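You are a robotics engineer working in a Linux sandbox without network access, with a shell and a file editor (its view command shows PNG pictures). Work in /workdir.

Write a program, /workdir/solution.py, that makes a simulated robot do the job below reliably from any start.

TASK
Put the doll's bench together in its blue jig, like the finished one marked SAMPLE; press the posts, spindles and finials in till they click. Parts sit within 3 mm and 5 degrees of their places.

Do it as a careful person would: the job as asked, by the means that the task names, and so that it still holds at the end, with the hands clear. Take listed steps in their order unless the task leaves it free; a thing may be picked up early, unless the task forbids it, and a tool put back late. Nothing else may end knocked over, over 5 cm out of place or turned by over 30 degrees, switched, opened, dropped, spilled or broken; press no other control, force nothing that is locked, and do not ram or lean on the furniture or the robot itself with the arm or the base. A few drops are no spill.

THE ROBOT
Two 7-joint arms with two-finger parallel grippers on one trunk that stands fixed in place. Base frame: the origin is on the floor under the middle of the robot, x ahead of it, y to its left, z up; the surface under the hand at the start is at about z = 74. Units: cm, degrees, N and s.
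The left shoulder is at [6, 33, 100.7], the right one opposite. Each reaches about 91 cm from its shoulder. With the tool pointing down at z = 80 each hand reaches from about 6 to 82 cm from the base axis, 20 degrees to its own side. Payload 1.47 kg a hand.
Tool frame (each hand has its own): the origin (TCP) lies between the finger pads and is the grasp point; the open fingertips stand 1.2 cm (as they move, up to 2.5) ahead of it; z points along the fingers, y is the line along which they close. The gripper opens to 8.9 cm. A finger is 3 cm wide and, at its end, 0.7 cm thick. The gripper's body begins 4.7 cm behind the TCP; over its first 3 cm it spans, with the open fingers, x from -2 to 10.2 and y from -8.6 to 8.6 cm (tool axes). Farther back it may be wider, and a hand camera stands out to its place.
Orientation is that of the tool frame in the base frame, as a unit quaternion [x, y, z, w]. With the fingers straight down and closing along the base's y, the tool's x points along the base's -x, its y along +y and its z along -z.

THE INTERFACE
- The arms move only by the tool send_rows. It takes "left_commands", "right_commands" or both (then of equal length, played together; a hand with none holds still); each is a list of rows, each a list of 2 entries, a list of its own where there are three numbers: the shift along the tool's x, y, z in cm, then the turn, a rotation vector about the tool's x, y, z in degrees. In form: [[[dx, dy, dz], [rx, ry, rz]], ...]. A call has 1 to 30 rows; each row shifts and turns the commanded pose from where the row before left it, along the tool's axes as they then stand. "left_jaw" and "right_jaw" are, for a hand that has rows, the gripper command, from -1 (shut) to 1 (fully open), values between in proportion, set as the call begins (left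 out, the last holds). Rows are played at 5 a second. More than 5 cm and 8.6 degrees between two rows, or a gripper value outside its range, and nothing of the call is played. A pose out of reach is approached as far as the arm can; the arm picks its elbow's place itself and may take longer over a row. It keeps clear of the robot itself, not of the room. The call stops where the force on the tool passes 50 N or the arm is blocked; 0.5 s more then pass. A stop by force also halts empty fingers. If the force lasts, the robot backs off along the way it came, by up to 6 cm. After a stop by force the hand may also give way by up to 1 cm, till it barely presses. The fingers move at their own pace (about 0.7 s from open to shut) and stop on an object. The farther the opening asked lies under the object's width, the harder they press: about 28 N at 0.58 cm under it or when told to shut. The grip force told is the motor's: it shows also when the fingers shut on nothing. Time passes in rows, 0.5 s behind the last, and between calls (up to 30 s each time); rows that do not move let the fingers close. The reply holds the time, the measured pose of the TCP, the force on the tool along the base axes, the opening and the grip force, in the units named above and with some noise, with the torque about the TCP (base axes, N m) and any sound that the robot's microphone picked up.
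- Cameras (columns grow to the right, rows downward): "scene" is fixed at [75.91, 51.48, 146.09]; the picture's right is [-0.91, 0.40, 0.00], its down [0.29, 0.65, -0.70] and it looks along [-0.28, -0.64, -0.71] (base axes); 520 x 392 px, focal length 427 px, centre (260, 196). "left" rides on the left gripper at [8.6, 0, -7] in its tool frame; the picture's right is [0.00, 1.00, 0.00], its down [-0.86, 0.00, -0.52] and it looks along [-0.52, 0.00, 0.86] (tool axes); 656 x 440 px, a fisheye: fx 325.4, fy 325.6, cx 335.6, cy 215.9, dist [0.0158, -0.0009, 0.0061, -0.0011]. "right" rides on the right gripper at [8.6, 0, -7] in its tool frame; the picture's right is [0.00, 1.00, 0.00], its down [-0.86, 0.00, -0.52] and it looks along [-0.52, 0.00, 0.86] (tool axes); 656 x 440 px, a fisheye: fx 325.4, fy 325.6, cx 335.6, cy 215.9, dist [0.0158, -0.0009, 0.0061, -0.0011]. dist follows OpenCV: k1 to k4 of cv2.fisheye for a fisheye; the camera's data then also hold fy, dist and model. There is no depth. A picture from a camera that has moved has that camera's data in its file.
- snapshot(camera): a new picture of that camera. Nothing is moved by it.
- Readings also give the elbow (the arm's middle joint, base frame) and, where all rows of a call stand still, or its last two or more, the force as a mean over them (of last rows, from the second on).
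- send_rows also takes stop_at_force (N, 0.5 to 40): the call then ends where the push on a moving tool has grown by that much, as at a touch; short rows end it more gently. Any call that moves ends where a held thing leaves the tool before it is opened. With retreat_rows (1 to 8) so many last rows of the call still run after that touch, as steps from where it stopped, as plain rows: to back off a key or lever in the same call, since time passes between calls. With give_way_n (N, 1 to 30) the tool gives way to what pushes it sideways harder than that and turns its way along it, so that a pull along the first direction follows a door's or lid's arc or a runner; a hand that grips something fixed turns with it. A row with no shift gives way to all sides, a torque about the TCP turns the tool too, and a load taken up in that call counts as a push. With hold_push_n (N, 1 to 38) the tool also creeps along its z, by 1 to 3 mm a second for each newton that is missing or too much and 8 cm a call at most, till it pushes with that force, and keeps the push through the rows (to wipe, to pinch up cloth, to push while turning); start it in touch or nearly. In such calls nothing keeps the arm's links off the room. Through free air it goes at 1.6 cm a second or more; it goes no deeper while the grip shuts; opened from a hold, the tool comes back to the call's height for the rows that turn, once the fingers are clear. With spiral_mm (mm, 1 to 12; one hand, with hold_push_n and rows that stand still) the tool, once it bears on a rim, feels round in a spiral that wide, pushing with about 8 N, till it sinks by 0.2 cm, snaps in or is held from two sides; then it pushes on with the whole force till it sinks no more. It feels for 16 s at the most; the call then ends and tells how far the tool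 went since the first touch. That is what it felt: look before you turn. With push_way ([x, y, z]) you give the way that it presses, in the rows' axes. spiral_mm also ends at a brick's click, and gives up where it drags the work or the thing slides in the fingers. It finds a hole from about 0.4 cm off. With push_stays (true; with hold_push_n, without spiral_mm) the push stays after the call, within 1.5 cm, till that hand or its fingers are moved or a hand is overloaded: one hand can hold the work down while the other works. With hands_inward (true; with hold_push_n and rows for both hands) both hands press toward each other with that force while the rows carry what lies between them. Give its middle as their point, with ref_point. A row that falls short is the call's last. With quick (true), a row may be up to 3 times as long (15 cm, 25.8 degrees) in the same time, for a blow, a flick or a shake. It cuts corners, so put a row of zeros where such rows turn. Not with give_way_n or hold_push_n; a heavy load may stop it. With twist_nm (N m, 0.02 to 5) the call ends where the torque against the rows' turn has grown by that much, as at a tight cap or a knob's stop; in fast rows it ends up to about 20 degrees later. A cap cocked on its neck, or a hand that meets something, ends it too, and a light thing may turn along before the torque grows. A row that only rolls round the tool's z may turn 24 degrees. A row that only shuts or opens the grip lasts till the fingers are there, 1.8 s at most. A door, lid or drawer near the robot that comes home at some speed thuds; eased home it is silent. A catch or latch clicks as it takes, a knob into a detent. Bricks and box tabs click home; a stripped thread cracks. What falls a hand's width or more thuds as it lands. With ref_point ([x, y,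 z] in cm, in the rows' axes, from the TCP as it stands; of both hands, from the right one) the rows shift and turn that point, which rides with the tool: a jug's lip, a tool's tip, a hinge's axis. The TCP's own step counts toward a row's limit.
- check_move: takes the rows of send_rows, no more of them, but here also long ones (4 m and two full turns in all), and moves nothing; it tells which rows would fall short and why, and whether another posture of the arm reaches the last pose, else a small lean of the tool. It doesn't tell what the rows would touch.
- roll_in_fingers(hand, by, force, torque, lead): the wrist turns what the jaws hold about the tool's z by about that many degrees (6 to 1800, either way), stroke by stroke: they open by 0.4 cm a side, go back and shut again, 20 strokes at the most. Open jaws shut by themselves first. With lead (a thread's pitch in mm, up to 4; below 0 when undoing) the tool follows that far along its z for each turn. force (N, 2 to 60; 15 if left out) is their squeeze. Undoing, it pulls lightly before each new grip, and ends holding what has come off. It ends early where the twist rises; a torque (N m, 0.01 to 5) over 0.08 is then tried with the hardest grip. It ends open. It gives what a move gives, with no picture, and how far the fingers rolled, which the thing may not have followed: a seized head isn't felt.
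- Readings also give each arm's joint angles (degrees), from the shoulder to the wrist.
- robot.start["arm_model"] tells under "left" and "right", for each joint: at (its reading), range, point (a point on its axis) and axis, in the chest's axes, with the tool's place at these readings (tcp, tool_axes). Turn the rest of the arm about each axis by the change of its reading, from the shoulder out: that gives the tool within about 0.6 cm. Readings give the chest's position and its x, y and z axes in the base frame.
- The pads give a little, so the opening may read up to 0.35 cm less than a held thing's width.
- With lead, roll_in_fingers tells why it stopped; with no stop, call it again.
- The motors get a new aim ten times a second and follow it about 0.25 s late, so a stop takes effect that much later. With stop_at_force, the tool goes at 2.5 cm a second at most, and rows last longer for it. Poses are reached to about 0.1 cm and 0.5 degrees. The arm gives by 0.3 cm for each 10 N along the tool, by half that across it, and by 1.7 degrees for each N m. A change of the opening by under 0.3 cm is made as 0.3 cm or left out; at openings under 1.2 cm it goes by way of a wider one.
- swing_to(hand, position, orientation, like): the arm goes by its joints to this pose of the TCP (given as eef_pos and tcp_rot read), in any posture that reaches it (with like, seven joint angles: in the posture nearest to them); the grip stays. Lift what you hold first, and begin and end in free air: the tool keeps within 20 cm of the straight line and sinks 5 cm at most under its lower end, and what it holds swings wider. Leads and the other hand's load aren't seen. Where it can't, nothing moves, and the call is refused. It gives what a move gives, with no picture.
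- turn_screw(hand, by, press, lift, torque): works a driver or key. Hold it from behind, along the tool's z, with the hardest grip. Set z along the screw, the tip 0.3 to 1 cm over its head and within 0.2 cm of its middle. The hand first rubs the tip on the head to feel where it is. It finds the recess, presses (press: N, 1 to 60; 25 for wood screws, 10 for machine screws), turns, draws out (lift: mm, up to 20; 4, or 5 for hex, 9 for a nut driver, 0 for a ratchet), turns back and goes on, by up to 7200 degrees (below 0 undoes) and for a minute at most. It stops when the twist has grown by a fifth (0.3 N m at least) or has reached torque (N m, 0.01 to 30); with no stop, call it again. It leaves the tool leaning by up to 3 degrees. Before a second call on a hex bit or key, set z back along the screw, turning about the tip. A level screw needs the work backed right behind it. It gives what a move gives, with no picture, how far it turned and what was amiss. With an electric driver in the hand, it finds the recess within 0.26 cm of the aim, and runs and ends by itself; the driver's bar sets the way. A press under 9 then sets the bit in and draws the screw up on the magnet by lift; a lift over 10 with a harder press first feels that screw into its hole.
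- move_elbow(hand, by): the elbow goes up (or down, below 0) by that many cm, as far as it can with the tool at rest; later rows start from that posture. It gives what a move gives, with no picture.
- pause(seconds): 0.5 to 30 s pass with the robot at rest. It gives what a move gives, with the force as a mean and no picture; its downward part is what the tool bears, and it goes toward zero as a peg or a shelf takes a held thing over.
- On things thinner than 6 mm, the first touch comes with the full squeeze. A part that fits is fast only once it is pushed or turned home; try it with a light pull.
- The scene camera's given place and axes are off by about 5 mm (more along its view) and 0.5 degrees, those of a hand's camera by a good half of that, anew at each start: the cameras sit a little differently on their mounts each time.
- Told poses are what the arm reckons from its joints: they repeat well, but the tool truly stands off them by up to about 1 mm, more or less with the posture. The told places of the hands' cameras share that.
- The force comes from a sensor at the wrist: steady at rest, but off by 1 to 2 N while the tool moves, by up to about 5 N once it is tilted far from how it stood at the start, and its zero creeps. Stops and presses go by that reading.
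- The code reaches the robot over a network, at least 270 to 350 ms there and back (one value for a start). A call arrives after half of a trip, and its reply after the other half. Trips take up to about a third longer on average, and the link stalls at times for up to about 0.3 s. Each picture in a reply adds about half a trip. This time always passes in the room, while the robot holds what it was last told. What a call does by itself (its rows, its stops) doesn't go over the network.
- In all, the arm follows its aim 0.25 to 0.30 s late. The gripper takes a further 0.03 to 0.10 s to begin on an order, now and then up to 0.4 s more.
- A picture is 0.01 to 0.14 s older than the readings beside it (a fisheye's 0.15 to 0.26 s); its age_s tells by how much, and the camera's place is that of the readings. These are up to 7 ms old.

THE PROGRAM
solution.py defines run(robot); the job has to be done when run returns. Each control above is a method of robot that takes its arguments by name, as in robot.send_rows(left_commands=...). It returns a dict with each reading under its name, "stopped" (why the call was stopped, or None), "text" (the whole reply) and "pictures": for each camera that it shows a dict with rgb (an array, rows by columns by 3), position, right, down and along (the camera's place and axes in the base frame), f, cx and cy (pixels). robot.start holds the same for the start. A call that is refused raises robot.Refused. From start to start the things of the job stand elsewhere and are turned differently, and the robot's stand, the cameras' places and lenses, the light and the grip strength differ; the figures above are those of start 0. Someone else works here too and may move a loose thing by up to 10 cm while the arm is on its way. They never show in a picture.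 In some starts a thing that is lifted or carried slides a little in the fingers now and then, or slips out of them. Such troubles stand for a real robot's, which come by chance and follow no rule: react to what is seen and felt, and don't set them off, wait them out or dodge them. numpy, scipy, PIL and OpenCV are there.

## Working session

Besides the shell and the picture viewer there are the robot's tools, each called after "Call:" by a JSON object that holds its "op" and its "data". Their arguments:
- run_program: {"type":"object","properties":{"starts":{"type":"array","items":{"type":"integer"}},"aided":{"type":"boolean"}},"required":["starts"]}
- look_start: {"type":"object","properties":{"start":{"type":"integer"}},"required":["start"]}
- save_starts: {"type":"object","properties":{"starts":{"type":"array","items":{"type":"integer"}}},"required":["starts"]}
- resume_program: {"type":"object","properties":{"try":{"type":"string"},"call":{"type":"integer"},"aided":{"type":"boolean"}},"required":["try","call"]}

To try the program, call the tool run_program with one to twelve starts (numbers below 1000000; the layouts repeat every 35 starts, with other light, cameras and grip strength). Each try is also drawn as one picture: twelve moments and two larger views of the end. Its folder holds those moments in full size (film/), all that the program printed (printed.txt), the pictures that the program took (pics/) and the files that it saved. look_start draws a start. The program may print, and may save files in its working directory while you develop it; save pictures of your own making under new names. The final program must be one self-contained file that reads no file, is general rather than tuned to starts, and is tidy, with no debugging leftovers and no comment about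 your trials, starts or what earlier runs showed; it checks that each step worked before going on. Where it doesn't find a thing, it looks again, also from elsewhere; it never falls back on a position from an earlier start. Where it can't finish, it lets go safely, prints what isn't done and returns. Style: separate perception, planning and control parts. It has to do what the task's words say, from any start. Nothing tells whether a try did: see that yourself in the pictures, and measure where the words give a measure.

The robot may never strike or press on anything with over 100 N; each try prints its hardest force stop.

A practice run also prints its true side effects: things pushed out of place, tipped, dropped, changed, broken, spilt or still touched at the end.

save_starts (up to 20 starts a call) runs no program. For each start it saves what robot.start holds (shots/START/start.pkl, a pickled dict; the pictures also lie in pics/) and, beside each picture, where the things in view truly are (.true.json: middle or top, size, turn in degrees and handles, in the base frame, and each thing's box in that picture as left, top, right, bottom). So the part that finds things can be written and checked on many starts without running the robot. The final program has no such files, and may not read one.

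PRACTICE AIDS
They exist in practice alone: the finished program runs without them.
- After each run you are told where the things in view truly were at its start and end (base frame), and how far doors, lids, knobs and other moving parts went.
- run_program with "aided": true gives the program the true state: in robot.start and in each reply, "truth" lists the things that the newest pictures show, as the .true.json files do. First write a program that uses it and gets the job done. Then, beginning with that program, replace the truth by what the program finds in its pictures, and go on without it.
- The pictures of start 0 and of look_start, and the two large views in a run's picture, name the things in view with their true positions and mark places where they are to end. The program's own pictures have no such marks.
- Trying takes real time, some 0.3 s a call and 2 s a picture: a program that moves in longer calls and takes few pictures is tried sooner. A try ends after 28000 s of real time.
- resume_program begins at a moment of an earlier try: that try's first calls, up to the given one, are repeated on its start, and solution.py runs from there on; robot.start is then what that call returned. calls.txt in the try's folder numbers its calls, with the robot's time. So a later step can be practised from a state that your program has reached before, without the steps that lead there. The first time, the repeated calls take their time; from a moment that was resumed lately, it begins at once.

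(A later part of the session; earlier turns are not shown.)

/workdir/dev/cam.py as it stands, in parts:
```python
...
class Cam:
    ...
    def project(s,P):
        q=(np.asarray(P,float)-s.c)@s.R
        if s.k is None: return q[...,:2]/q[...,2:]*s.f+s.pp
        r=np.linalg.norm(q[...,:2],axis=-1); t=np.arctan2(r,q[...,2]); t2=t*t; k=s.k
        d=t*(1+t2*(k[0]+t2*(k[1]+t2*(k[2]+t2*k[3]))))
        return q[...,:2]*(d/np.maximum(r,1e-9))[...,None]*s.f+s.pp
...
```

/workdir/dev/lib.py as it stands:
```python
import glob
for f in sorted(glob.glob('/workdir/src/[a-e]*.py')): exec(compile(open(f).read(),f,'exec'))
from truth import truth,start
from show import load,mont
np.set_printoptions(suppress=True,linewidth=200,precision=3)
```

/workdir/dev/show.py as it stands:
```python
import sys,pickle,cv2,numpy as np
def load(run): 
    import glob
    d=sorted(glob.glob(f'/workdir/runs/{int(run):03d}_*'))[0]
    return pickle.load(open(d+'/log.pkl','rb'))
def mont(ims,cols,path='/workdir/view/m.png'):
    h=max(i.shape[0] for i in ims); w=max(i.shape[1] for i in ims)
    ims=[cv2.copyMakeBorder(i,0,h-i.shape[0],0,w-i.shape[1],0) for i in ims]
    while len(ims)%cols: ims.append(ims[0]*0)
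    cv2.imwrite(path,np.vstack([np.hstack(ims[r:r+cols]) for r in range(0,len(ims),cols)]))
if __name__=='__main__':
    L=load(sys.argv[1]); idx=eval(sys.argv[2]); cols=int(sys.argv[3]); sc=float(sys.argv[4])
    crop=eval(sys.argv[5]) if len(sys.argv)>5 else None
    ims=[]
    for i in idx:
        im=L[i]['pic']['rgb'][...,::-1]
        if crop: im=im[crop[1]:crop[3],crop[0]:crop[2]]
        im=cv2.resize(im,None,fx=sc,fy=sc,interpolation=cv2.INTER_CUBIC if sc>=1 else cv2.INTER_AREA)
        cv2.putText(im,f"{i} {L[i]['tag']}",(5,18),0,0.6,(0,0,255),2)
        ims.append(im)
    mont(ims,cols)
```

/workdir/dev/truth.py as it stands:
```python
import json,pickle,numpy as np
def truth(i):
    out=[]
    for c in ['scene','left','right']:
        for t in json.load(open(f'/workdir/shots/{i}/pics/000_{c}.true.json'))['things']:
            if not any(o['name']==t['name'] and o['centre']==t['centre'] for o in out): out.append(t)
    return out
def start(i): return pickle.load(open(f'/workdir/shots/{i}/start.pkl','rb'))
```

View /workdir/view/m.png

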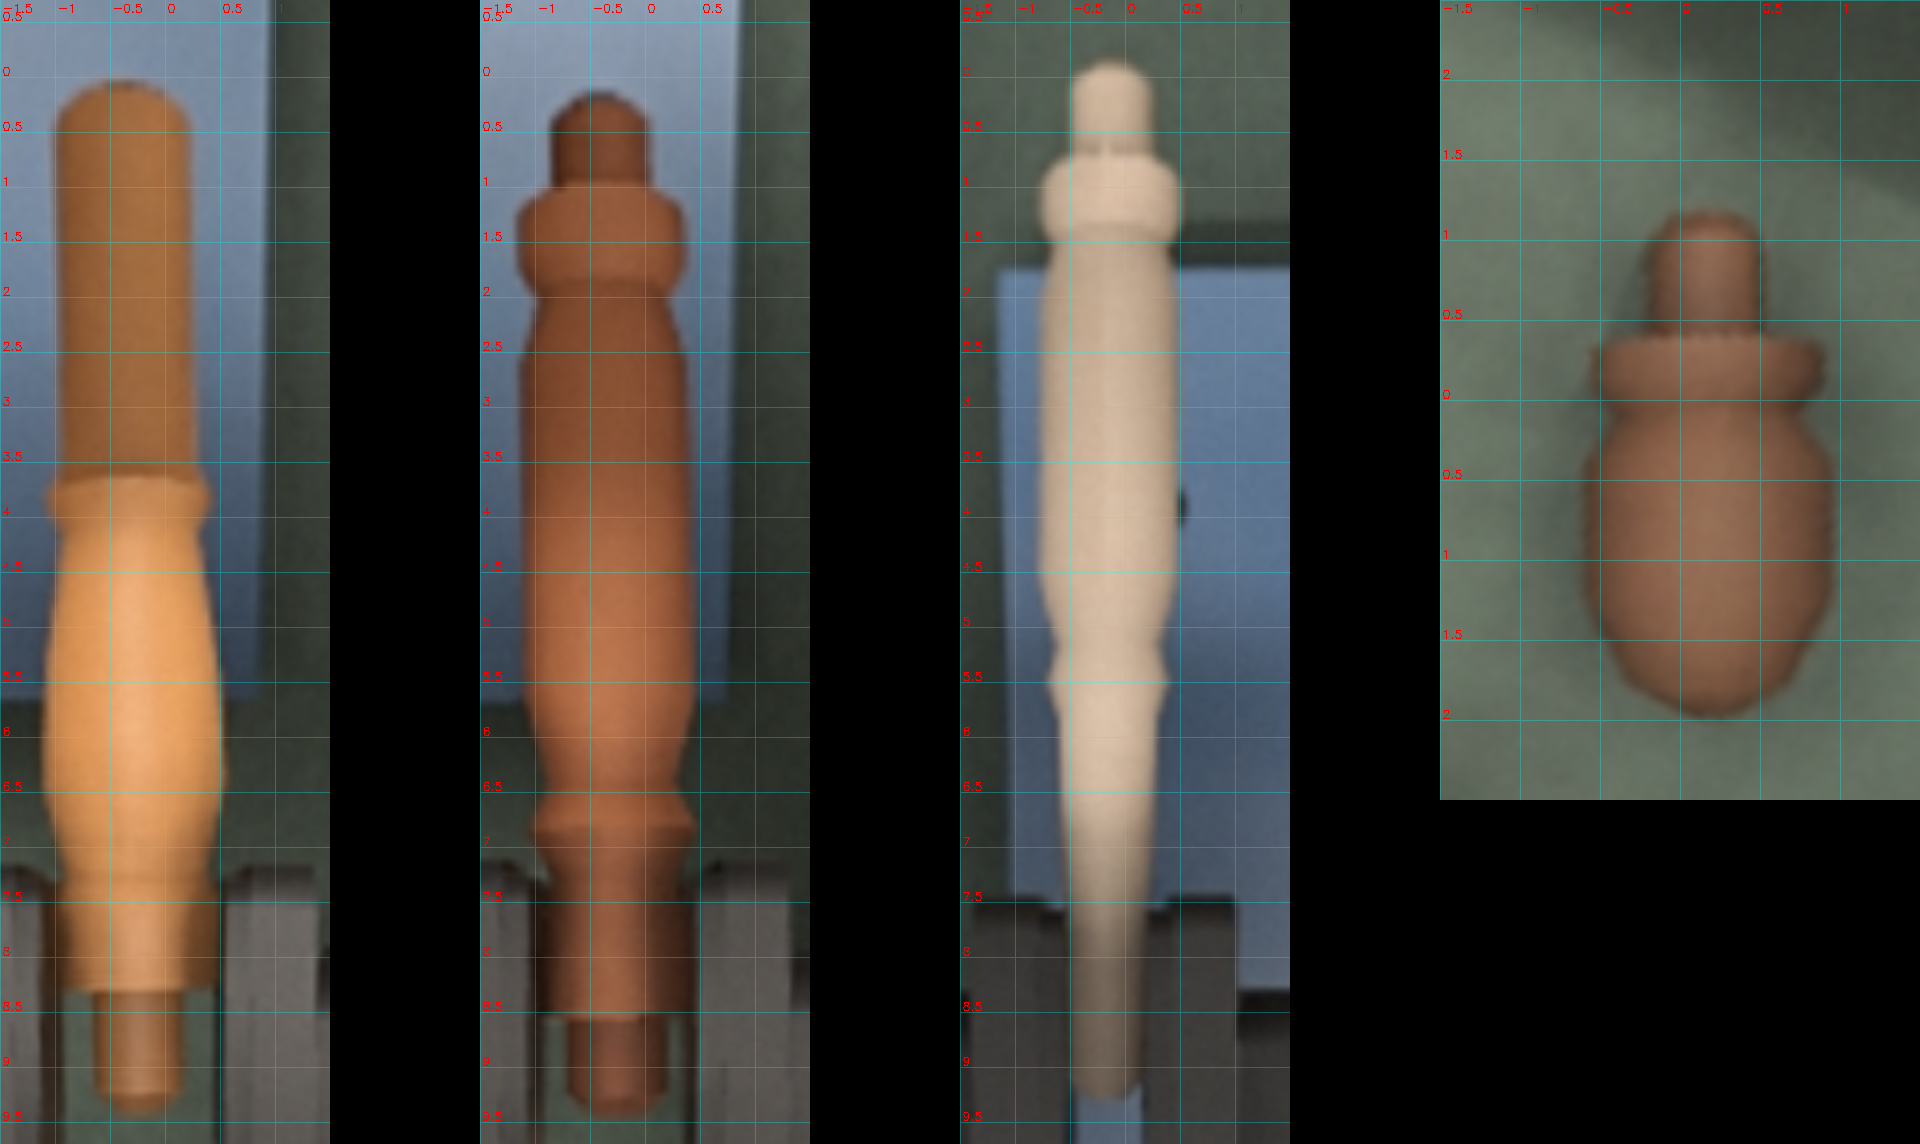

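```bash
cd /workdir/dev && python3 -c "
from lib import *; from cam import Cam
import collections
D=collections.defaultdict(list)
for i in range(35):
    s=start(i); T=truth(i); legs=np.array([t['centre'] for t in T if t['name'].endswith('leg')]).mean(0)
    for side in ('left','right'):
        c=Cam(s['pictures'][side]); im=cv2.GaussianBlur(c.rgb.astype(np.float32),(0,0),0.7)
        def col(P):
            uv=c.project(np.array(P,float)); ok=(uv[:,0]>60)&(uv[:,0]<600)&(uv[:,1]>10)&(uv[:,1]<255)
            if ok.sum()==0: return None
            return np.median(im[uv[ok,1].round().astype(int),uv[ok,0].round().astype(int)],0)
        tab=col([[x,y,74] for x in range(28,42,2) for y in range(-50,50,4)])
        if tab is None: continue
        def add(n,P):
            v=col(P)
            if v is not None: D[n].append([*np.log(v/v[1])[[0,2]],v[1],*np.log(v/tab*tab[1]/v[1])[[0,2]],np.log(v[1]/tab[1])])
        add('table',[[x,y,74] for x in range(28,42,2) for y in range(-50,50,4)])
        add('mat',[[legs[0]+x,legs[1]+y,75] for x in range(-5,8,2) for y in range(-60,12,4)])
        add('rack',[[legs[0]-0.3,legs[1]+y,76.5] for y in (-4.4,0,4.4)])
        for t in T: add(t['name'],[np.array(t['centre'])+[0,0,{'blue leg jig':1.7,'doll bench seat':0.8,'crest rail':1.2}.get(t['name'],0)]])
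for n,v in D.items():
    v=np.array(v); print('%-18s'%n,len(v),' | '.join(' '.join('%.2f'%x for x in np.percentile(v[:,k],[3,50,97])) for k in range(6)))
"
```

```text
table              70 0.01 0.12 0.19 | -0.24 -0.18 -0.10 | 178.79 212.57 252.59 | 0.00 0.00 0.00 | 0.00 0.00 0.00 | 0.00 0.00 0.00
mat                69 -0.14 -0.09 -0.03 | -0.31 -0.16 -0.08 | 98.50 128.55 155.06 | -0.27 -0.21 -0.08 | -0.03 0.02 0.05 | -0.61 -0.51 -0.43
rack               42 -0.05 0.02 0.07 | -0.20 -0.13 -0.04 | 76.39 88.54 109.33 | -0.17 -0.11 0.01 | 0.01 0.06 0.08 | -0.97 -0.87 -0.77
blue leg jig       9 -0.24 -0.22 -0.09 | 0.14 0.19 0.23 | 138.94 155.18 185.38 | -0.37 -0.33 -0.24 | 0.33 0.35 0.37 | -0.34 -0.28 -0.19
doll bench leg     127 0.33 0.44 0.56 | -0.85 -0.56 -0.42 | 80.57 111.63 144.35 | 0.22 0.32 0.46 | -0.49 -0.39 -0.26 | -0.90 -0.66 -0.40
doll bench seat    50 0.31 0.41 0.50 | -0.47 -0.40 -0.32 | 129.39 152.58 186.29 | 0.25 0.29 0.39 | -0.26 -0.21 -0.17 | -0.50 -0.32 -0.23
acorn finial       59 0.27 0.34 0.44 | -0.38 -0.28 -0.21 | 61.03 97.06 134.32 | 0.14 0.21 0.36 | -0.16 -0.10 -0.06 | -1.20 -0.77 -0.52
thick back post    3 0.37 0.56 0.56 | -0.50 -0.50 -0.37 | 71.56 75.24 113.24 | 0.28 0.41 0.41 | -0.30 -0.30 -0.18 | -0.93 -0.88 -0.57
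crest rail         5 0.39 0.42 0.49 | -0.94 -0.39 -0.34 | 127.81 144.06 153.04 | 0.30 0.32 0.32 | -0.22 -0.19 -0.18 | -0.44 -0.40 -0.36
```

```bash
cd /workdir && ls . src dev runs && cat src/a_geo.py src/c_plan.py
```

```text
.:
dev
pics
runs
shots
solution.py
src
start0
view

dev:
base.py
cam.py
e1.py
e2.py
e3.py
e4.py
kin.py
lib.py
show.py
trace.py
truth.py

runs:
003_start0
004_start0
005_start0
006_start0
007_start0
008_start0

src:
a_geo.py
c_plan.py
d_ctl.py
"""Assembles the doll's bench in its jig: legs, seat, posts, spindles, crest rail, finials.

The file has five parts: geometry, perception, planning, control and the job itself.
Lengths are in cm, angles in degrees, and poses are 4 x 4 matrices in the base frame.
"""
from dataclasses import dataclass, field

import cv2
import numpy as np
from scipy.optimize import least_squares
from scipy.spatial.transform import Rotation

# ======================================================================================
# Geometry
# ======================================================================================

X, Y, Z = np.eye(3)


def unit(v):
    v = np.asarray(v, float)
    return v / np.maximum(np.linalg.norm(v, axis=-1, keepdims=True), 1e-12)


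def turn(vector):
    """Rotation matrix of a rotation vector in degrees."""
    return Rotation.from_rotvec(np.asarray(vector, float), degrees=True).as_matrix()


def turn_vector(rotation):
    return Rotation.from_matrix(rotation).as_rotvec(degrees=True)


def pose(position=(0, 0, 0), rotation=np.eye(3)):
    frame = np.eye(4)
    frame[:3, :3], frame[:3, 3] = rotation, position
    return frame


def inverse(frame):
    return pose(-frame[:3, :3].T @ frame[:3, 3], frame[:3, :3].T)


def place(frame, points):
    """Points given in a frame, expressed in that frame's parent."""
    return np.asarray(points, float) @ frame[:3, :3].T + frame[:3, 3]


def shifted(frame, by):
    return pose(frame[:3, 3] + by, frame[:3, :3])


def heading(angle):
    return np.array([np.cos(np.radians(angle)), np.sin(np.radians(angle)), 0.0])


def bearing(vector):
    return np.degrees(np.arctan2(vector[1], vector[0]))


def angle_between(a, b):
    return np.degrees(np.arccos(np.clip(unit(a) @ unit(b), -1, 1)))


def turn_onto(a, b):
    """The smallest rotation that takes direction a to direction b."""
    axis = np.cross(a, b)
    if np.linalg.norm(axis) < 1e-9:
        axis = np.cross(a, X if abs(unit(a)[0]) < 0.9 else Y)
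    return turn(unit(axis) * angle_between(a, b))


def axes_from(y, z):
    """Rotation whose second and third columns are y and z."""
    z = unit(z)
    y = unit(y - (y @ z) * z)
    return np.column_stack([np.cross(y, z), y, z])


def distance(a, b):
    """How far two poses lie apart: (cm, degrees)."""
    return (np.linalg.norm(a[:3, 3] - b[:3, 3]),
            np.linalg.norm(turn_vector(a[:3, :3].T @ b[:3, :3])))


def between(a, b, step=4.5, step_angle=7.5):
    """Evenly spaced poses from a (left out) to b."""
    span, angle = distance(a, b)
    count = max(1, int(np.ceil(max(span / step, angle / step_angle))))
    swing = turn_vector(a[:3, :3].T @ b[:3, :3])
    return [pose(a[:3, 3] + (b[:3, 3] - a[:3, 3]) * t, a[:3, :3] @ turn(swing * t))
            for t in np.arange(1, count + 1) / count]


def pointing(azimuth, lean=0.0):
    """Tool rotation with level jaws: fingers lean towards the azimuth, camera behind them."""
    return turn(Z * azimuth) @ turn(-Y * lean) @ np.diag([-1.0, 1.0, -1.0])


# ======================================================================================
# Planning
# ======================================================================================

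WRIST_BACK, WRIST_OFFSET = 24.7, 7.6    # from the TCP back to the wrist, and across to joint 6
STRETCH = 63.9                          # longest usable span from shoulder to joint 6
ROLL_LIMIT = 148.0                      # beyond this angle of joint 7 the arm throws its elbow


class Chain:
    """Kinematics of one arm, for many poses at once."""

    def __init__(self, model, chest, chest_axes):
        axes = np.array(chest_axes, float).T
        self.rest = np.radians(model["at"])
        self.low, self.high = np.radians(model["range"]).T + np.radians([[5], [-5]])
        self.points = np.array(model["point"]) @ axes.T + chest
        self.axes = unit(np.array(model["axis"]) @ axes.T)
        self.tcp = axes @ model["tcp"] + chest
        self.tool = Rotation.from_matrix(axes @ np.array(model["tool_axes"]).T).as_matrix()
        self.shoulder = self.points[0]
        self.skews = [np.cross(np.eye(3), axis) for axis in self.axes]

    def forward(self, joints):
        """TCP positions and rotations, and a point on and the direction of each joint's axis."""
        count = len(joints)
        rotation, offset = np.tile(np.eye(3), (count, 1, 1)), np.zeros((count, 3))
        points, axes = np.zeros((2, count, 7, 3))
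        for j, skew in enumerate(self.skews):
            points[:, j] = rotation @ self.points[j] + offset
            axes[:, j] = rotation @ self.axes[j]
            angle = (joints[:, j] - self.rest[j])[:, None, None]
            rotation = rotation @ (np.eye(3) + np.sin(angle) * skew
                                   + (1 - np.cos(angle)) * (skew @ skew))
            offset = points[:, j] - rotation @ self.points[j]
        return rotation @ self.tcp + offset, rotation @ self.tool, points, axes

    def descend(self, poses, joints, rounds, elbow_freedom=1.0):
        """Damped least squares from the given joints: the joints reached and the misses."""
        weight = np.array([1, 1, elbow_freedom, 1, 1, 1, 1])
        for _ in range(rounds):
            position, rotation, points, axes = self.forward(joints)
            twist = Rotation.from_matrix(poses[:, :3, :3] @ rotation.transpose(0, 2, 1))
            miss = np.hstack([(poses[:, :3, 3] - position) / 30, twist.as_rotvec()])
            slopes = np.concatenate([np.cross(axes, position[:, None] - points) / 30, axes], 2)
            slopes = slopes * weight[:, None]
            gram = slopes.transpose(0, 2, 1) @ slopes + 5e-4 * np.eye(6)
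            step = (slopes @ np.linalg.solve(gram, miss[..., None]))[..., 0] * weight
            step *= np.minimum(1, 0.4 / np.maximum(np.abs(step).max(1, keepdims=True), 1e-9))
            joints = np.clip(joints + step, self.low, self.high)
        return joints, 30 * np.linalg.norm(miss, axis=1)

    def span(self, poses):
        """Shortest distance from the shoulder to joint 6 with the tool at these poses."""
        along = poses[..., :3, 2]
        to_shoulder = self.shoulder - poses[..., :3, 3] + WRIST_BACK * along
        across = to_shoulder - (to_shoulder * along).sum(-1, keepdims=True) * along
        return np.linalg.norm(to_shoulder - WRIST_OFFSET * unit(across), axis=-1)

    def postures(self, poses):
        """An elbow-up posture for each pose and its strain (infinite where there is none)."""
        poses = np.asarray(poses)
        joints, strain = np.zeros((len(poses), 7)), np.full(len(poses), np.inf)
        span = self.span(poses)
        near = np.flatnonzero(span < STRETCH)
        if not len(near):
            return joints, strain
        wrist = poses[near, :3, 3] - WRIST_BACK * poses[near, :3, 2] - self.shoulder
        seeds = np.tile(np.radians([0, 20, 0, 100, 0, 50, 0]), (3, len(near), 1))
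        seeds[..., 0] = np.arctan2(wrist[:, 1], wrist[:, 0]) * np.sign(self.axes[0, 2])
        seeds[..., 6] = np.radians([[-110], [0], [110]])
        found, miss = self.descend(np.tile(poses[near], (3, 1, 1)), seeds.reshape(-1, 7), 26, 0.3)
        size = np.degrees(np.abs(found))
        cost = (size[:, 6] / 150) ** 4 + (size[:, 4] / 110) ** 4 + (size[:, 2] / 40) ** 2
        cost += np.maximum(size[:, 3] - 145, 0) / 20
        cost[(miss > 0.3) | (size[:, 6] > ROLL_LIMIT) | (size[:, 4] > 130)] = np.inf
        best = cost.reshape(3, -1).argmin(0) * len(near) + np.arange(len(near))
        joints[near] = found[best]
        strain[near] = cost[best] + (np.maximum(span[near] - 58, 0) / 5) ** 2
        return joints, strain

    def follows(self, joints, path):
        """Whether the arm, starting from these joints, keeps to the path with its wrist in range."""
        joints = joints[None]
        roll = max(abs(joints[0, 6]) + 0.05, np.radians(ROLL_LIMIT + 6))
        for frame in path:
            joints, miss = self.descend(frame[None], joints, 5)
            if miss[0] > 0.8 or abs(joints[0, 6]) > roll or abs(joints[0, 4]) > np.radians(150):
                return False
        return True

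    def drawn_in(self, frame):
        """The pose, moved level towards the shoulder until it is within reach."""
        inward = unit((self.shoulder - frame[:3, 3]) * [1, 1, 0])
        for _ in range(6):
            frame = shifted(frame, inward * max(self.span(frame) - STRETCH + 0.3, 0))
        return frame


@dataclass
class Solid:
    """An obstacle: a box with half sizes, swollen by a radius."""
    frame: np.ndarray
    half: np.ndarray
    radius: float = 0.0

    def distances(self, points):
        excess = np.abs((points - self.frame[:3, 3]) @ self.frame[:3, :3]) - self.half
        outside = np.linalg.norm(np.maximum(excess, 0), axis=-1)
        return outside + np.minimum(excess.max(-1), 0) - self.radius


def box_skin(low, high, spacing, margin=0.0):
    """Points (x, y, z, margin) all over the faces of a box."""
    counts = [max(2, int(np.ceil((b - a) / spacing)) + 1) for a, b in zip(low, high)]
    index = np.indices(counts).reshape(3, -1).T
    index = index[((index == 0) | (index == np.array(counts) - 1)).any(1)]
    points = low + index / (np.array(counts) - 1) * np.subtract(high, low)
    return np.column_stack([points, np.full(len(points), margin)])


def fingertip(gap):
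    """How far the fingertips stand ahead of the TCP at this opening."""
    return np.sqrt(5.5 ** 2 - (gap / 2 - 0.9) ** 2) - 3.0


def gripper_skin(gap):
    """Balls (x, y, z, radius) in the tool frame that cover the gripper and its camera."""
    tip, pad = fingertip(gap), gap / 2
    knuckle = np.linspace([0, pad + 1.0, tip - 4.6, 1.0],
                          [0, 5.2 + 0.35 * gap, -4.3 - 0.3 * gap, 1.1], 5)
    finger = np.vstack([box_skin([-1.55, pad, tip - 1.0], [1.55, pad + 0.75, tip], 0.65),
                        box_skin([-1.55, pad, tip - 5.0], [1.55, pad + 1.5, tip - 1.0], 0.8),
                        knuckle + [0.6, 0, 0, 0], knuckle - [0.6, 0, 0, 0]])
    return np.vstack([finger, finger * [1, -1, 1, 1],
                      box_skin([-1.6, -4.6, -10], [2.7, 4.6, -5.5], 1.3, 1.0),
                      box_skin([-2.3, -3.6, -16], [2.3, 3.6, -10], 2.2, 1.9),
                      [[-4.3, y, z, 2.0] for y in (-1, 1) for z in (-9.3, -11.8)],
                      [[9.6, 0, -8.5, 2.7], [6.5, 0, -10.8, 1.6]],
                      [[0, 0, -18, 5.6], [0, 0, -22, 5.6], [0, 0, -26, 6.5]]])


def clearances(poses, skin, obstacles):
    """For each tool pose, the smallest distance from the balls of the skin to any obstacle."""
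    poses = np.asarray(poses)
    points = skin[:, :3] @ poses[:, :3, :3].transpose(0, 2, 1) + poses[:, None, :3, 3]
    least = np.full(len(poses), np.inf)
    for solid in obstacles:
        near = solid.distances(poses[:, :3, 3]) < 32
        if near.any():
            least[near] = np.minimum(least[near], (solid.distances(points[near]) - skin[:, 3]).min(1))
    return least


def wrist_turns(start, goal, count):
    """The two ways of turning the tool from one rotation to another, the shorter first."""
    tilts, spins = [], []
    for rotation in (start, goal):
        tilt = turn_onto(-Z, rotation[:, 2])
        tilts.append(turn_vector(tilt))
        spins.append(bearing(-(tilt.T @ rotation)[:, 0]))
    short = (spins[1] - spins[0] + 180) % 360 - 180
    for spin in (short, short - np.copysign(360, short)):
        steps = max(count, int((abs(spin) + np.linalg.norm(tilts[1] - tilts[0])) / 7.5) + 1)
        yield [turn(tilts[0] + (tilts[1] - tilts[0]) * t) @ pointing(spins[0] + spin * t)
               for t in np.arange(steps + 1) / steps]


def find_route(chain, joints, start, goal, skin, obstacles):
    """Poses that lead from start to goal clear of the obstacles, or None."""
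    ends = clearances([start, goal], skin, obstacles)
    count = int(distance(start, goal)[0] / 4) + 1
    top = max(start[2, 3], goal[2, 3])
    levels = [(start[2, 3], goal[2, 3])] + [(top + up, top + up) for up in (0, 3, 6, 10, 15, 21, 28)]
    for rotations in wrist_turns(start[:3, :3], goal[:3, :3], count):
        for first, last in levels:
            line = np.linspace([*start[:2, 3], first], [*goal[:2, 3], last], len(rotations))
            corners = [start] + [chain.drawn_in(pose(*p)) for p in zip(line, rotations)] + [goal]
            path = [start]
            for corner in corners[1:]:
                if max(distance(path[-1], corner)) > 1e-3:
                    path += between(path[-1], corner)
            fine = [start] + [p for a, b in zip(path, path[1:]) for p in between(a, b, 1.5, 4)]
            moved = np.array([[sum(distance(p, end) * np.array([1, 0.1])) for end in (start, goal)]
                              for p in fine])
            wanted = np.minimum((ends - 0.15 + 0.12 * np.maximum(moved - 4, 0)).min(1), 2.0)
            if (clearances(fine, skin, obstacles) >= wanted).all() and chain.follows(joints, path[1:]):
                return path[1:]
    return None
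```

```bash
cd /workdir && cat src/d_ctl.py dev/trace.py dev/lib.py dev/cam.py dev/show.py dev/truth.py
```

```text
# ======================================================================================
# Control
# ======================================================================================

FULL_OPENING = 8.9
STILL = [[0.0, 0.0, 0.0], [0.0, 0.0, 0.0]]


class Setback(Exception):
    """A step did not work out, and may be tried again after a new look."""


class Hand:
    """One arm with its gripper and camera."""

    def __init__(self, robot, side):
        start = robot.start
        self.robot, self.side = robot, side
        self.chain = Chain(start["arm_model"][side], np.array(start["chest position"]),
                           start["chest axes"])
        self.mount = np.eye(4)      # where the camera truly sits, in its told frame
        self.load = None
        self.clicked = False
        self._read(start)
        self.aim = self.pose        # the commanded pose, from which the next row counts

    def _read(self, reply):
        def reading(name):
            return np.array(reply[f"{self.side}_{name}"], float)
        self.pose = pose(reading("eef_pos"), Rotation.from_quat(reading("tcp_rot")).as_matrix())
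        self.joints = np.radians(reading("joint angles"))
        self.gap = float(reading("finger_gap"))
        self.force = reading("mean force" if f"{self.side}_mean force" in reply else "contact_force")
        self.clicked |= "click" in reply["text"].lower()

    def _send(self, path, gap, options):
        """Plays at most 30 poses as rows; returns why the call was stopped, or None."""
        frames = [self.aim] + path
        steps = [inverse(a) @ b for a, b in zip(frames, path)]
        rows = [[s[:3, 3].round(5).tolist(), turn_vector(s[:3, :3]).round(5).tolist()] for s in steps]
        if gap is not None:
            options = {**options, f"{self.side}_jaw": float(np.clip(2 * gap / FULL_OPENING - 1, -1, 1))}
        reply = self.robot.send_rows(**{f"{self.side}_commands": rows}, **options)
        self._read(reply)
        stopped = reply["stopped"]
        self.aim = path[-1]
        if stopped and "row's line" in stopped:
            fine = [p for a, b in zip(frames, path) for p in [a] + between(a, b, 0.02)]
            self.aim = min(fine, key=lambda p: np.linalg.norm(p[:3, 3] - self.pose[:3, 3]))
        elif stopped:
            self.aim = self.pose
        TRACE(self, reply, path, options)
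        return stopped

    def play(self, path, gap=None, **options):
        for first in range(0, len(path), 30):
            stopped = self._send(path[first:first + 30], gap, options)
            if stopped:
                return stopped
        return None

    def go(self, path, gap=None):
        """Follows a path through free air and makes sure of having arrived."""
        stopped = self.play(path + path[-1:], gap)
        if not stopped and (np.array(distance(self.pose, self.aim)) > (0.25, 0.9)).any():
            stopped = self.play(path[-1:] * 3)
        if stopped:
            raise Setback(f"the {self.side} hand was stopped: {stopped}")
        if (np.array(distance(self.pose, self.aim)) > (0.5, 1.8)).any():
            self.aim = self.pose
            raise Setback(f"the {self.side} hand fell short of its aim")

    def line(self, goal, step=4.5, gap=None):
        self.go(between(self.aim, goal, step), gap)

    def touch(self, goal, force, step=0.4):
        """Moves straight to the goal, but no farther than to a touch; True if it touched."""
        stopped = self.play(between(self.aim, goal, step), stop_at_force=force)
        if stopped and "held thing left" in stopped:
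            raise Setback("the part slipped out of the fingers")
        return bool(stopped)

    def grip(self, gap):
        self.play([self.aim], gap)

    def weigh(self):
        """The mean force on the resting tool."""
        self.play([self.aim] * 4)
        return self.force

    def look(self):
        return View(self.robot.snapshot(camera=self.side)["pictures"][self.side], self.mount)


import pickle
LOG=[]; VERBOSE=True
def TRACE(h,reply,path,options):
    if VERBOSE:
        e=h.pose[:3,3]-h.aim[:3,3]; a=turn_vector(h.pose[:3,:3]@h.aim[:3,:3].T)
        extra={k:v for k,v in reply.items() if not k.startswith(('left','right','chest','text','time','pictures','stopped','truth'))}
        print('   %s t%.1f n%d p%s e%s a%s F%s g%.2f q%s'%(h.side[0],reply['time'],len(path),h.pose[:3,3].round(2),e.round(2),a.round(1),h.force.round(1),h.gap,np.degrees(h.joints).round().astype(int)),{k:v for k,v in options.items()} or '',(reply['stopped'] or '')[:90],extra or '')
def keep(h,tag):
    o=h.robot.snapshot(camera=h.side)
    LOG.append(dict(tag=tag,cam=h.side,pic=o['pictures'][h.side],T={x.side:x.pose for x in HANDS},gap=h.gap,truth=o.get('truth')))
    return o
def dump(): pickle.dump(LOG,open('log.pkl','wb'))
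HANDS=[]
np.set_printoptions(suppress=True,linewidth=200)
import glob
for f in sorted(glob.glob('/workdir/src/[a-e]*.py')): exec(compile(open(f).read(),f,'exec'))
from truth import truth,start
from show import load,mont
np.set_printoptions(suppress=True,linewidth=200,precision=3)
import numpy as np, cv2
class Cam:
    def __init__(s,p):
        s.rgb=p['rgb']; s.c=np.array(p['position'],float)
        R=np.array([p['right'],p['down'],p['along']],float).T
        u,_,v=np.linalg.svd(R); s.R=u@v
        s.f=np.array([p['f'],p.get('fy',p['f'])]); s.pp=np.array([p['cx'],p['cy']])
        s.k=np.array(p['dist']) if p.get('model')=='fisheye' else None
    def project(s,P):
        q=(np.asarray(P,float)-s.c)@s.R
        if s.k is None: return q[...,:2]/q[...,2:]*s.f+s.pp
        r=np.linalg.norm(q[...,:2],axis=-1); t=np.arctan2(r,q[...,2]); t2=t*t; k=s.k
        d=t*(1+t2*(k[0]+t2*(k[1]+t2*(k[2]+t2*k[3]))))
        return q[...,:2]*(d/np.maximum(r,1e-9))[...,None]*s.f+s.pp
    def ray(s,uv):
        m=(np.asarray(uv,float)-s.pp)/s.f
        if s.k is None: q=np.concatenate([m,np.ones(m.shape[:-1]+(1,))],-1)
        else:
            d=np.linalg.norm(m,axis=-1); t=d.copy(); k=s.k
            for _ in range(8):
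                t2=t*t; t=d/(1+t2*(k[0]+t2*(k[1]+t2*(k[2]+t2*k[3]))))
            q=np.concatenate([m*(np.sin(t)/np.maximum(d,1e-9))[...,None],np.cos(t)[...,None]],-1)
        q=q@s.R.T
        return q/np.linalg.norm(q,axis=-1,keepdims=True)
    def on_plane(s,uv,p,n=(0,0,1)):
        d=s.ray(uv); n=np.array(n,float); p=np.array([0,0,p]) if np.isscalar(p) else np.array(p)
        return s.c+d*(((p-s.c)@n)/(d@n))[...,None]
    def rect(s,o,u,v,ur,vr,res,grid=None):
        a=np.arange(ur[0],ur[1],1/res); b=np.arange(vr[0],vr[1],1/res)
        P=np.array(o,float)+a[None,:,None]*np.array(u,float)+b[:,None,None]*np.array(v,float)
        m=s.project(P).astype(np.float32)
        im=cv2.remap(s.rgb[...,::-1],m[...,0],m[...,1],cv2.INTER_CUBIC)
        if grid:
            ov=im.copy()
            for g in np.arange(np.ceil(ur[0]/grid)*grid,ur[1],grid):
                x=int(round((g-ur[0])*res)); cv2.line(ov,(x,0),(x,im.shape[0]),(255,255,0),1); cv2.putText(im,'%g'%g,(x+2,12),0,0.4,(0,0,255),1); cv2.putText(ov,'%g'%g,(x+2,12),0,0.4,(0,0,255),1)
            for g in np.arange(np.ceil(vr[0]/grid)*grid,vr[1],grid):
                y=int(round((g-vr[0])*res)); cv2.line(ov,(0,y),(im.shape[1],y),(255,255,0),1); cv2.putText(im,'%g'%abs(g),(2,y-2),0,0.4,(0,0,255),1); cv2.putText(ov,'%g'%abs(g),(2,y-2),0,0.4,(0,0,255),1)
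            im=cv2.addWeighted(im,0.7,ov,0.3,0)
        return im
import sys,pickle,cv2,numpy as np
def load(run): 
    import glob
    d=sorted(glob.glob(f'/workdir/runs/{int(run):03d}_*'))[0]
    return pickle.load(open(d+'/log.pkl','rb'))
def mont(ims,cols,path='/workdir/view/m.png'):
    h=max(i.shape[0] for i in ims); w=max(i.shape[1] for i in ims)
    ims=[cv2.copyMakeBorder(i,0,h-i.shape[0],0,w-i.shape[1],0) for i in ims]
    while len(ims)%cols: ims.append(ims[0]*0)
    cv2.imwrite(path,np.vstack([np.hstack(ims[r:r+cols]) for r in range(0,len(ims),cols)]))
if __name__=='__main__':
    L=load(sys.argv[1]); idx=eval(sys.argv[2]); cols=int(sys.argv[3]); sc=float(sys.argv[4])
    crop=eval(sys.argv[5]) if len(sys.argv)>5 else None
    ims=[]
    for i in idx:
        im=L[i]['pic']['rgb'][...,::-1]
        if crop: im=im[crop[1]:crop[3],crop[0]:crop[2]]
        im=cv2.resize(im,None,fx=sc,fy=sc,interpolation=cv2.INTER_CUBIC if sc>=1 else cv2.INTER_AREA)
        cv2.putText(im,f"{i} {L[i]['tag']}",(5,18),0,0.6,(0,0,255),2)
        ims.append(im)
    mont(ims,cols)
import json,pickle,numpy as np
def truth(i):
    out=[]
    for c in ['scene','left','right']:
        for t in json.load(open(f'/workdir/shots/{i}/pics/000_{c}.true.json'))['things']:
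            if not any(o['name']==t['name'] and o['centre']==t['centre'] for o in out): out.append(t)
    return out
def start(i): return pickle.load(open(f'/workdir/shots/{i}/start.pkl','rb'))
```

View /workdir/start0/pics/000_scene.png

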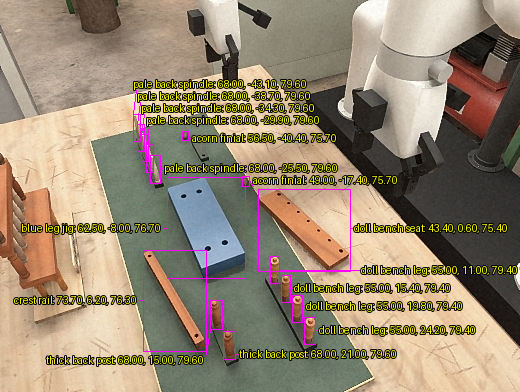

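```bash
cd /workdir && cat dev/e4.py; ls runs/008_start0; python3 dev/show.py 8 "[0,1,2,5,6,7,10,11,12]" 3 0.8; cd dev; python3 -c "
from truth import *
for t in truth(0): print(t)
print(start(0).keys())"
```

```text
def run(robot):
    try: main(robot)
    finally: dump()
def main(robot):
    L,R=Hand(robot,'left'),Hand(robot,'right'); HANDS.extend([L,R])
    obs=[Solid(pose([60,0,80]),np.array([20,60,4.3]))]
    def travel(h,goal,gap=None,obs=obs):
        path=find_route(h.chain,h.joints,h.aim,goal,gripper_skin(h.gap),obs)
        h.go(path,gap)
    travel(R,pose([40,-45,102],pointing(-60)))
    for h,at,name,az,z in ((L,(55,11),'leg',30,84.3),(L,(68,15),'post',30,84.5),(R,(68,-25.5),'spindle',-50,84.8)):
        rot=pointing(az,0)
        travel(h,pose([*at,92],rot),3.0); h.line(pose([*at,z],rot)); keep(h,name+' rack'); h.grip(0); print(name,'gap',h.gap)
        h.line(pose([*at,87],rot),1); h.line(pose([*at,96],rot)); keep(h,name+' own')
        o=R if h is L else L; s=1 if h is L else -1
        travel(h,pose([60,s*6,94],pointing(s*90,-75)))
        travel(o,pose([60,-s*4,96.5],pointing(-s*90,-25)),8.9)
        keep(o,name+' side'); keep(h,name+' own')
        o.line(shifted(o.aim,[3,0,0])); keep(o,name+' side')
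        travel(o,pose([40,-s*45,102],pointing(-s*60)))
        travel(h,pose([*at,96],rot)); h.line(pose([*at,87],rot)); h.touch(pose([*at,z],rot),4); h.grip(3); h.line(pose([*at,92],rot))
        travel(h,pose([40,s*45,102],pointing(s*60)))
    travel(R,pose([56.5,-44,88],pointing(-90,-25)),8.9); R.line(pose([56.5,-44,78],pointing(-90,-25))); keep(R,'finial'); R.line(pose([56.5,-44,88],pointing(-90,-25)))
    # calibration views of the jig
    for h,s in ((R,-1),(L,1)):
        for az,lean,d in ((60,0,14),(120,-20,13),(180,-30,13),(270,-10,14),(180,-25,22),(90,15,16)):
            rot=pointing(s*az,lean); cam=np.array([62.5,-8,78.4])-rot@unit([-0.38,0,0.92])*(d+4); g=h.chain.drawn_in(pose(cam-rot@[8.6,0,-7],rot))
            if not np.isfinite(h.chain.postures([g])[1][0]) or clearances([g],gripper_skin(8.9),[Solid(pose([60,0,76]),np.array([20,60,2.4]))])[0]<1.5: print('skip'); continue
            ob=[Solid(pose([60,0,76]),np.array([20,60,2.4])),Solid(pose([60,22,80]),np.array([10,12,4.3])),Solid(pose([68,-34,80]),np.array([1,10,4.3]))]
            if clearances([g],gripper_skin(8.9),ob)[0]<1: print('skip2'); continue
            travel(h,g,8.9,ob); keep(h,'calib')
        travel(h,pose([40,s*45,102],pointing(s*60)),None,ob)
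calls.txt
film
film.png
log.pkl
pics
printed.txt
solution.py
{'name': 'blue leg jig', 'centre': [62.5, -8.0, 76.7], 'size': [24.0, 9.0, 3.4], 'yaw': -90.0, 'tilt': 0, 'foot_top_z': [75.0, 78.4], 'box': [167, 177, 245, 278]}
{'name': 'doll bench leg', 'centre': [55.0, 24.2, 79.4], 'size': [1.6, 1.6, 8.9], 'yaw': -90.0, 'tilt': 0, 'foot_top_z': [75.0, 83.9], 'box': [304, 317, 315, 344]}
{'name': 'doll bench leg', 'centre': [55.0, 19.8, 79.4], 'size': [1.6, 1.6, 8.9], 'yaw': -90.0, 'tilt': 0, 'foot_top_z': [75.0, 83.9], 'box': [292, 295, 302, 322]}
{'name': 'doll bench leg', 'centre': [55.0, 15.4, 79.4], 'size': [1.6, 1.6, 8.9], 'yaw': -90.0, 'tilt': 0, 'foot_top_z': [75.0, 83.9], 'box': [281, 275, 290, 302]}
{'name': 'doll bench leg', 'centre': [55.0, 11.0, 79.4], 'size': [1.6, 1.6, 8.9], 'yaw': -90.0, 'tilt': 0, 'foot_top_z': [75.0, 83.9], 'box': [270, 256, 279, 283]}
{'name': 'doll bench seat', 'centre': [43.4, 0.6, 75.4], 'size': [23.0, 5.8, 1.6], 'yaw': 103.0, 'tilt': 6, 'foot_top_z': [74.0, 76.7], 'box': [258, 189, 350, 271]}
{'name': 'crest rail', 'centre': [73.7, 6.2, 76.3], 'size': [22.6, 1.6, 2.6], 'yaw': -81.0, 'tilt': 0, 'foot_top_z': [75.0, 77.6], 'box': [143, 250, 206, 351]}
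{'name': 'pale back spindle', 'centre': [68.0, -25.5, 79.6], 'size': [1.2, 1.2, 8.9], 'yaw': -90.0, 'tilt': 0, 'foot_top_z': [75.2, 84.1], 'box': [150, 155, 160, 183]}
{'name': 'pale back spindle', 'centre': [68.0, -29.9, 79.6], 'size': [1.2, 1.2, 8.9], 'yaw': -90.0, 'tilt': 0, 'foot_top_z': [75.2, 84.1], 'box': [146, 144, 153, 172]}
{'name': 'pale back spindle', 'centre': [68.0, -34.3, 79.6], 'size': [1.2, 1.2, 8.9], 'yaw': -90.0, 'tilt': 0, 'foot_top_z': [75.2, 84.1], 'box': [141, 134, 148, 161]}
{'name': 'pale back spindle', 'centre': [68.0, -38.7, 79.6], 'size': [1.2, 1.2, 8.9], 'yaw': -90.0, 'tilt': 0, 'foot_top_z': [75.2, 84.1], 'box': [137, 124, 144, 151]}
{'name': 'pale back spindle', 'centre': [68.0, -43.1, 79.6], 'size': [1.2, 1.2, 8.9], 'yaw': -90.0, 'tilt': 0, 'foot_top_z': [75.2, 84.1], 'box': [133, 114, 140, 141]}
{'name': 'thick back post', 'centre': [68.0, 21.0, 79.6], 'size': [1.5, 1.5, 8.9], 'yaw': -90.0, 'tilt': 0, 'foot_top_z': [75.2, 84.1], 'box': [223, 331, 235, 359]}
{'name': 'thick back post', 'centre': [68.0, 15.0, 79.6], 'size': [1.5, 1.5, 8.9], 'yaw': -90.0, 'tilt': 0, 'foot_top_z': [75.2, 84.1], 'box': [210, 300, 222, 329]}
{'name': 'acorn finial', 'centre': [56.5, -40.4, 75.7], 'size': [1.5, 1.5, 3.0], 'yaw': -115.0, 'tilt': 90, 'foot_top_z': [75.0, 76.5], 'box': [182, 131, 188, 140]}
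{'name': 'acorn finial', 'centre': [49.0, -17.4, 75.7], 'size': [1.5, 1.5, 3.0], 'yaw': -109.0, 'tilt': 90, 'foot_top_z': [75.0, 76.5], 'box': [242, 176, 249, 186]}
dict_keys(['stopped', 'text', 'time', 'left_eef_pos', 'left_tcp_rot', 'left_contact_force', 'left_wrist_torque', 'left_finger_gap', 'left_grasp_force', 'left_joint angles', 'left_elbow', 'right_eef_pos', 'right_tcp_rot', 'right_contact_force', 'right_wrist_torque', 'right_finger_gap', 'right_grasp_force', 'right_joint angles', 'right_elbow', 'chest position', 'chest axes', 'pictures', 'arm_model'])
```

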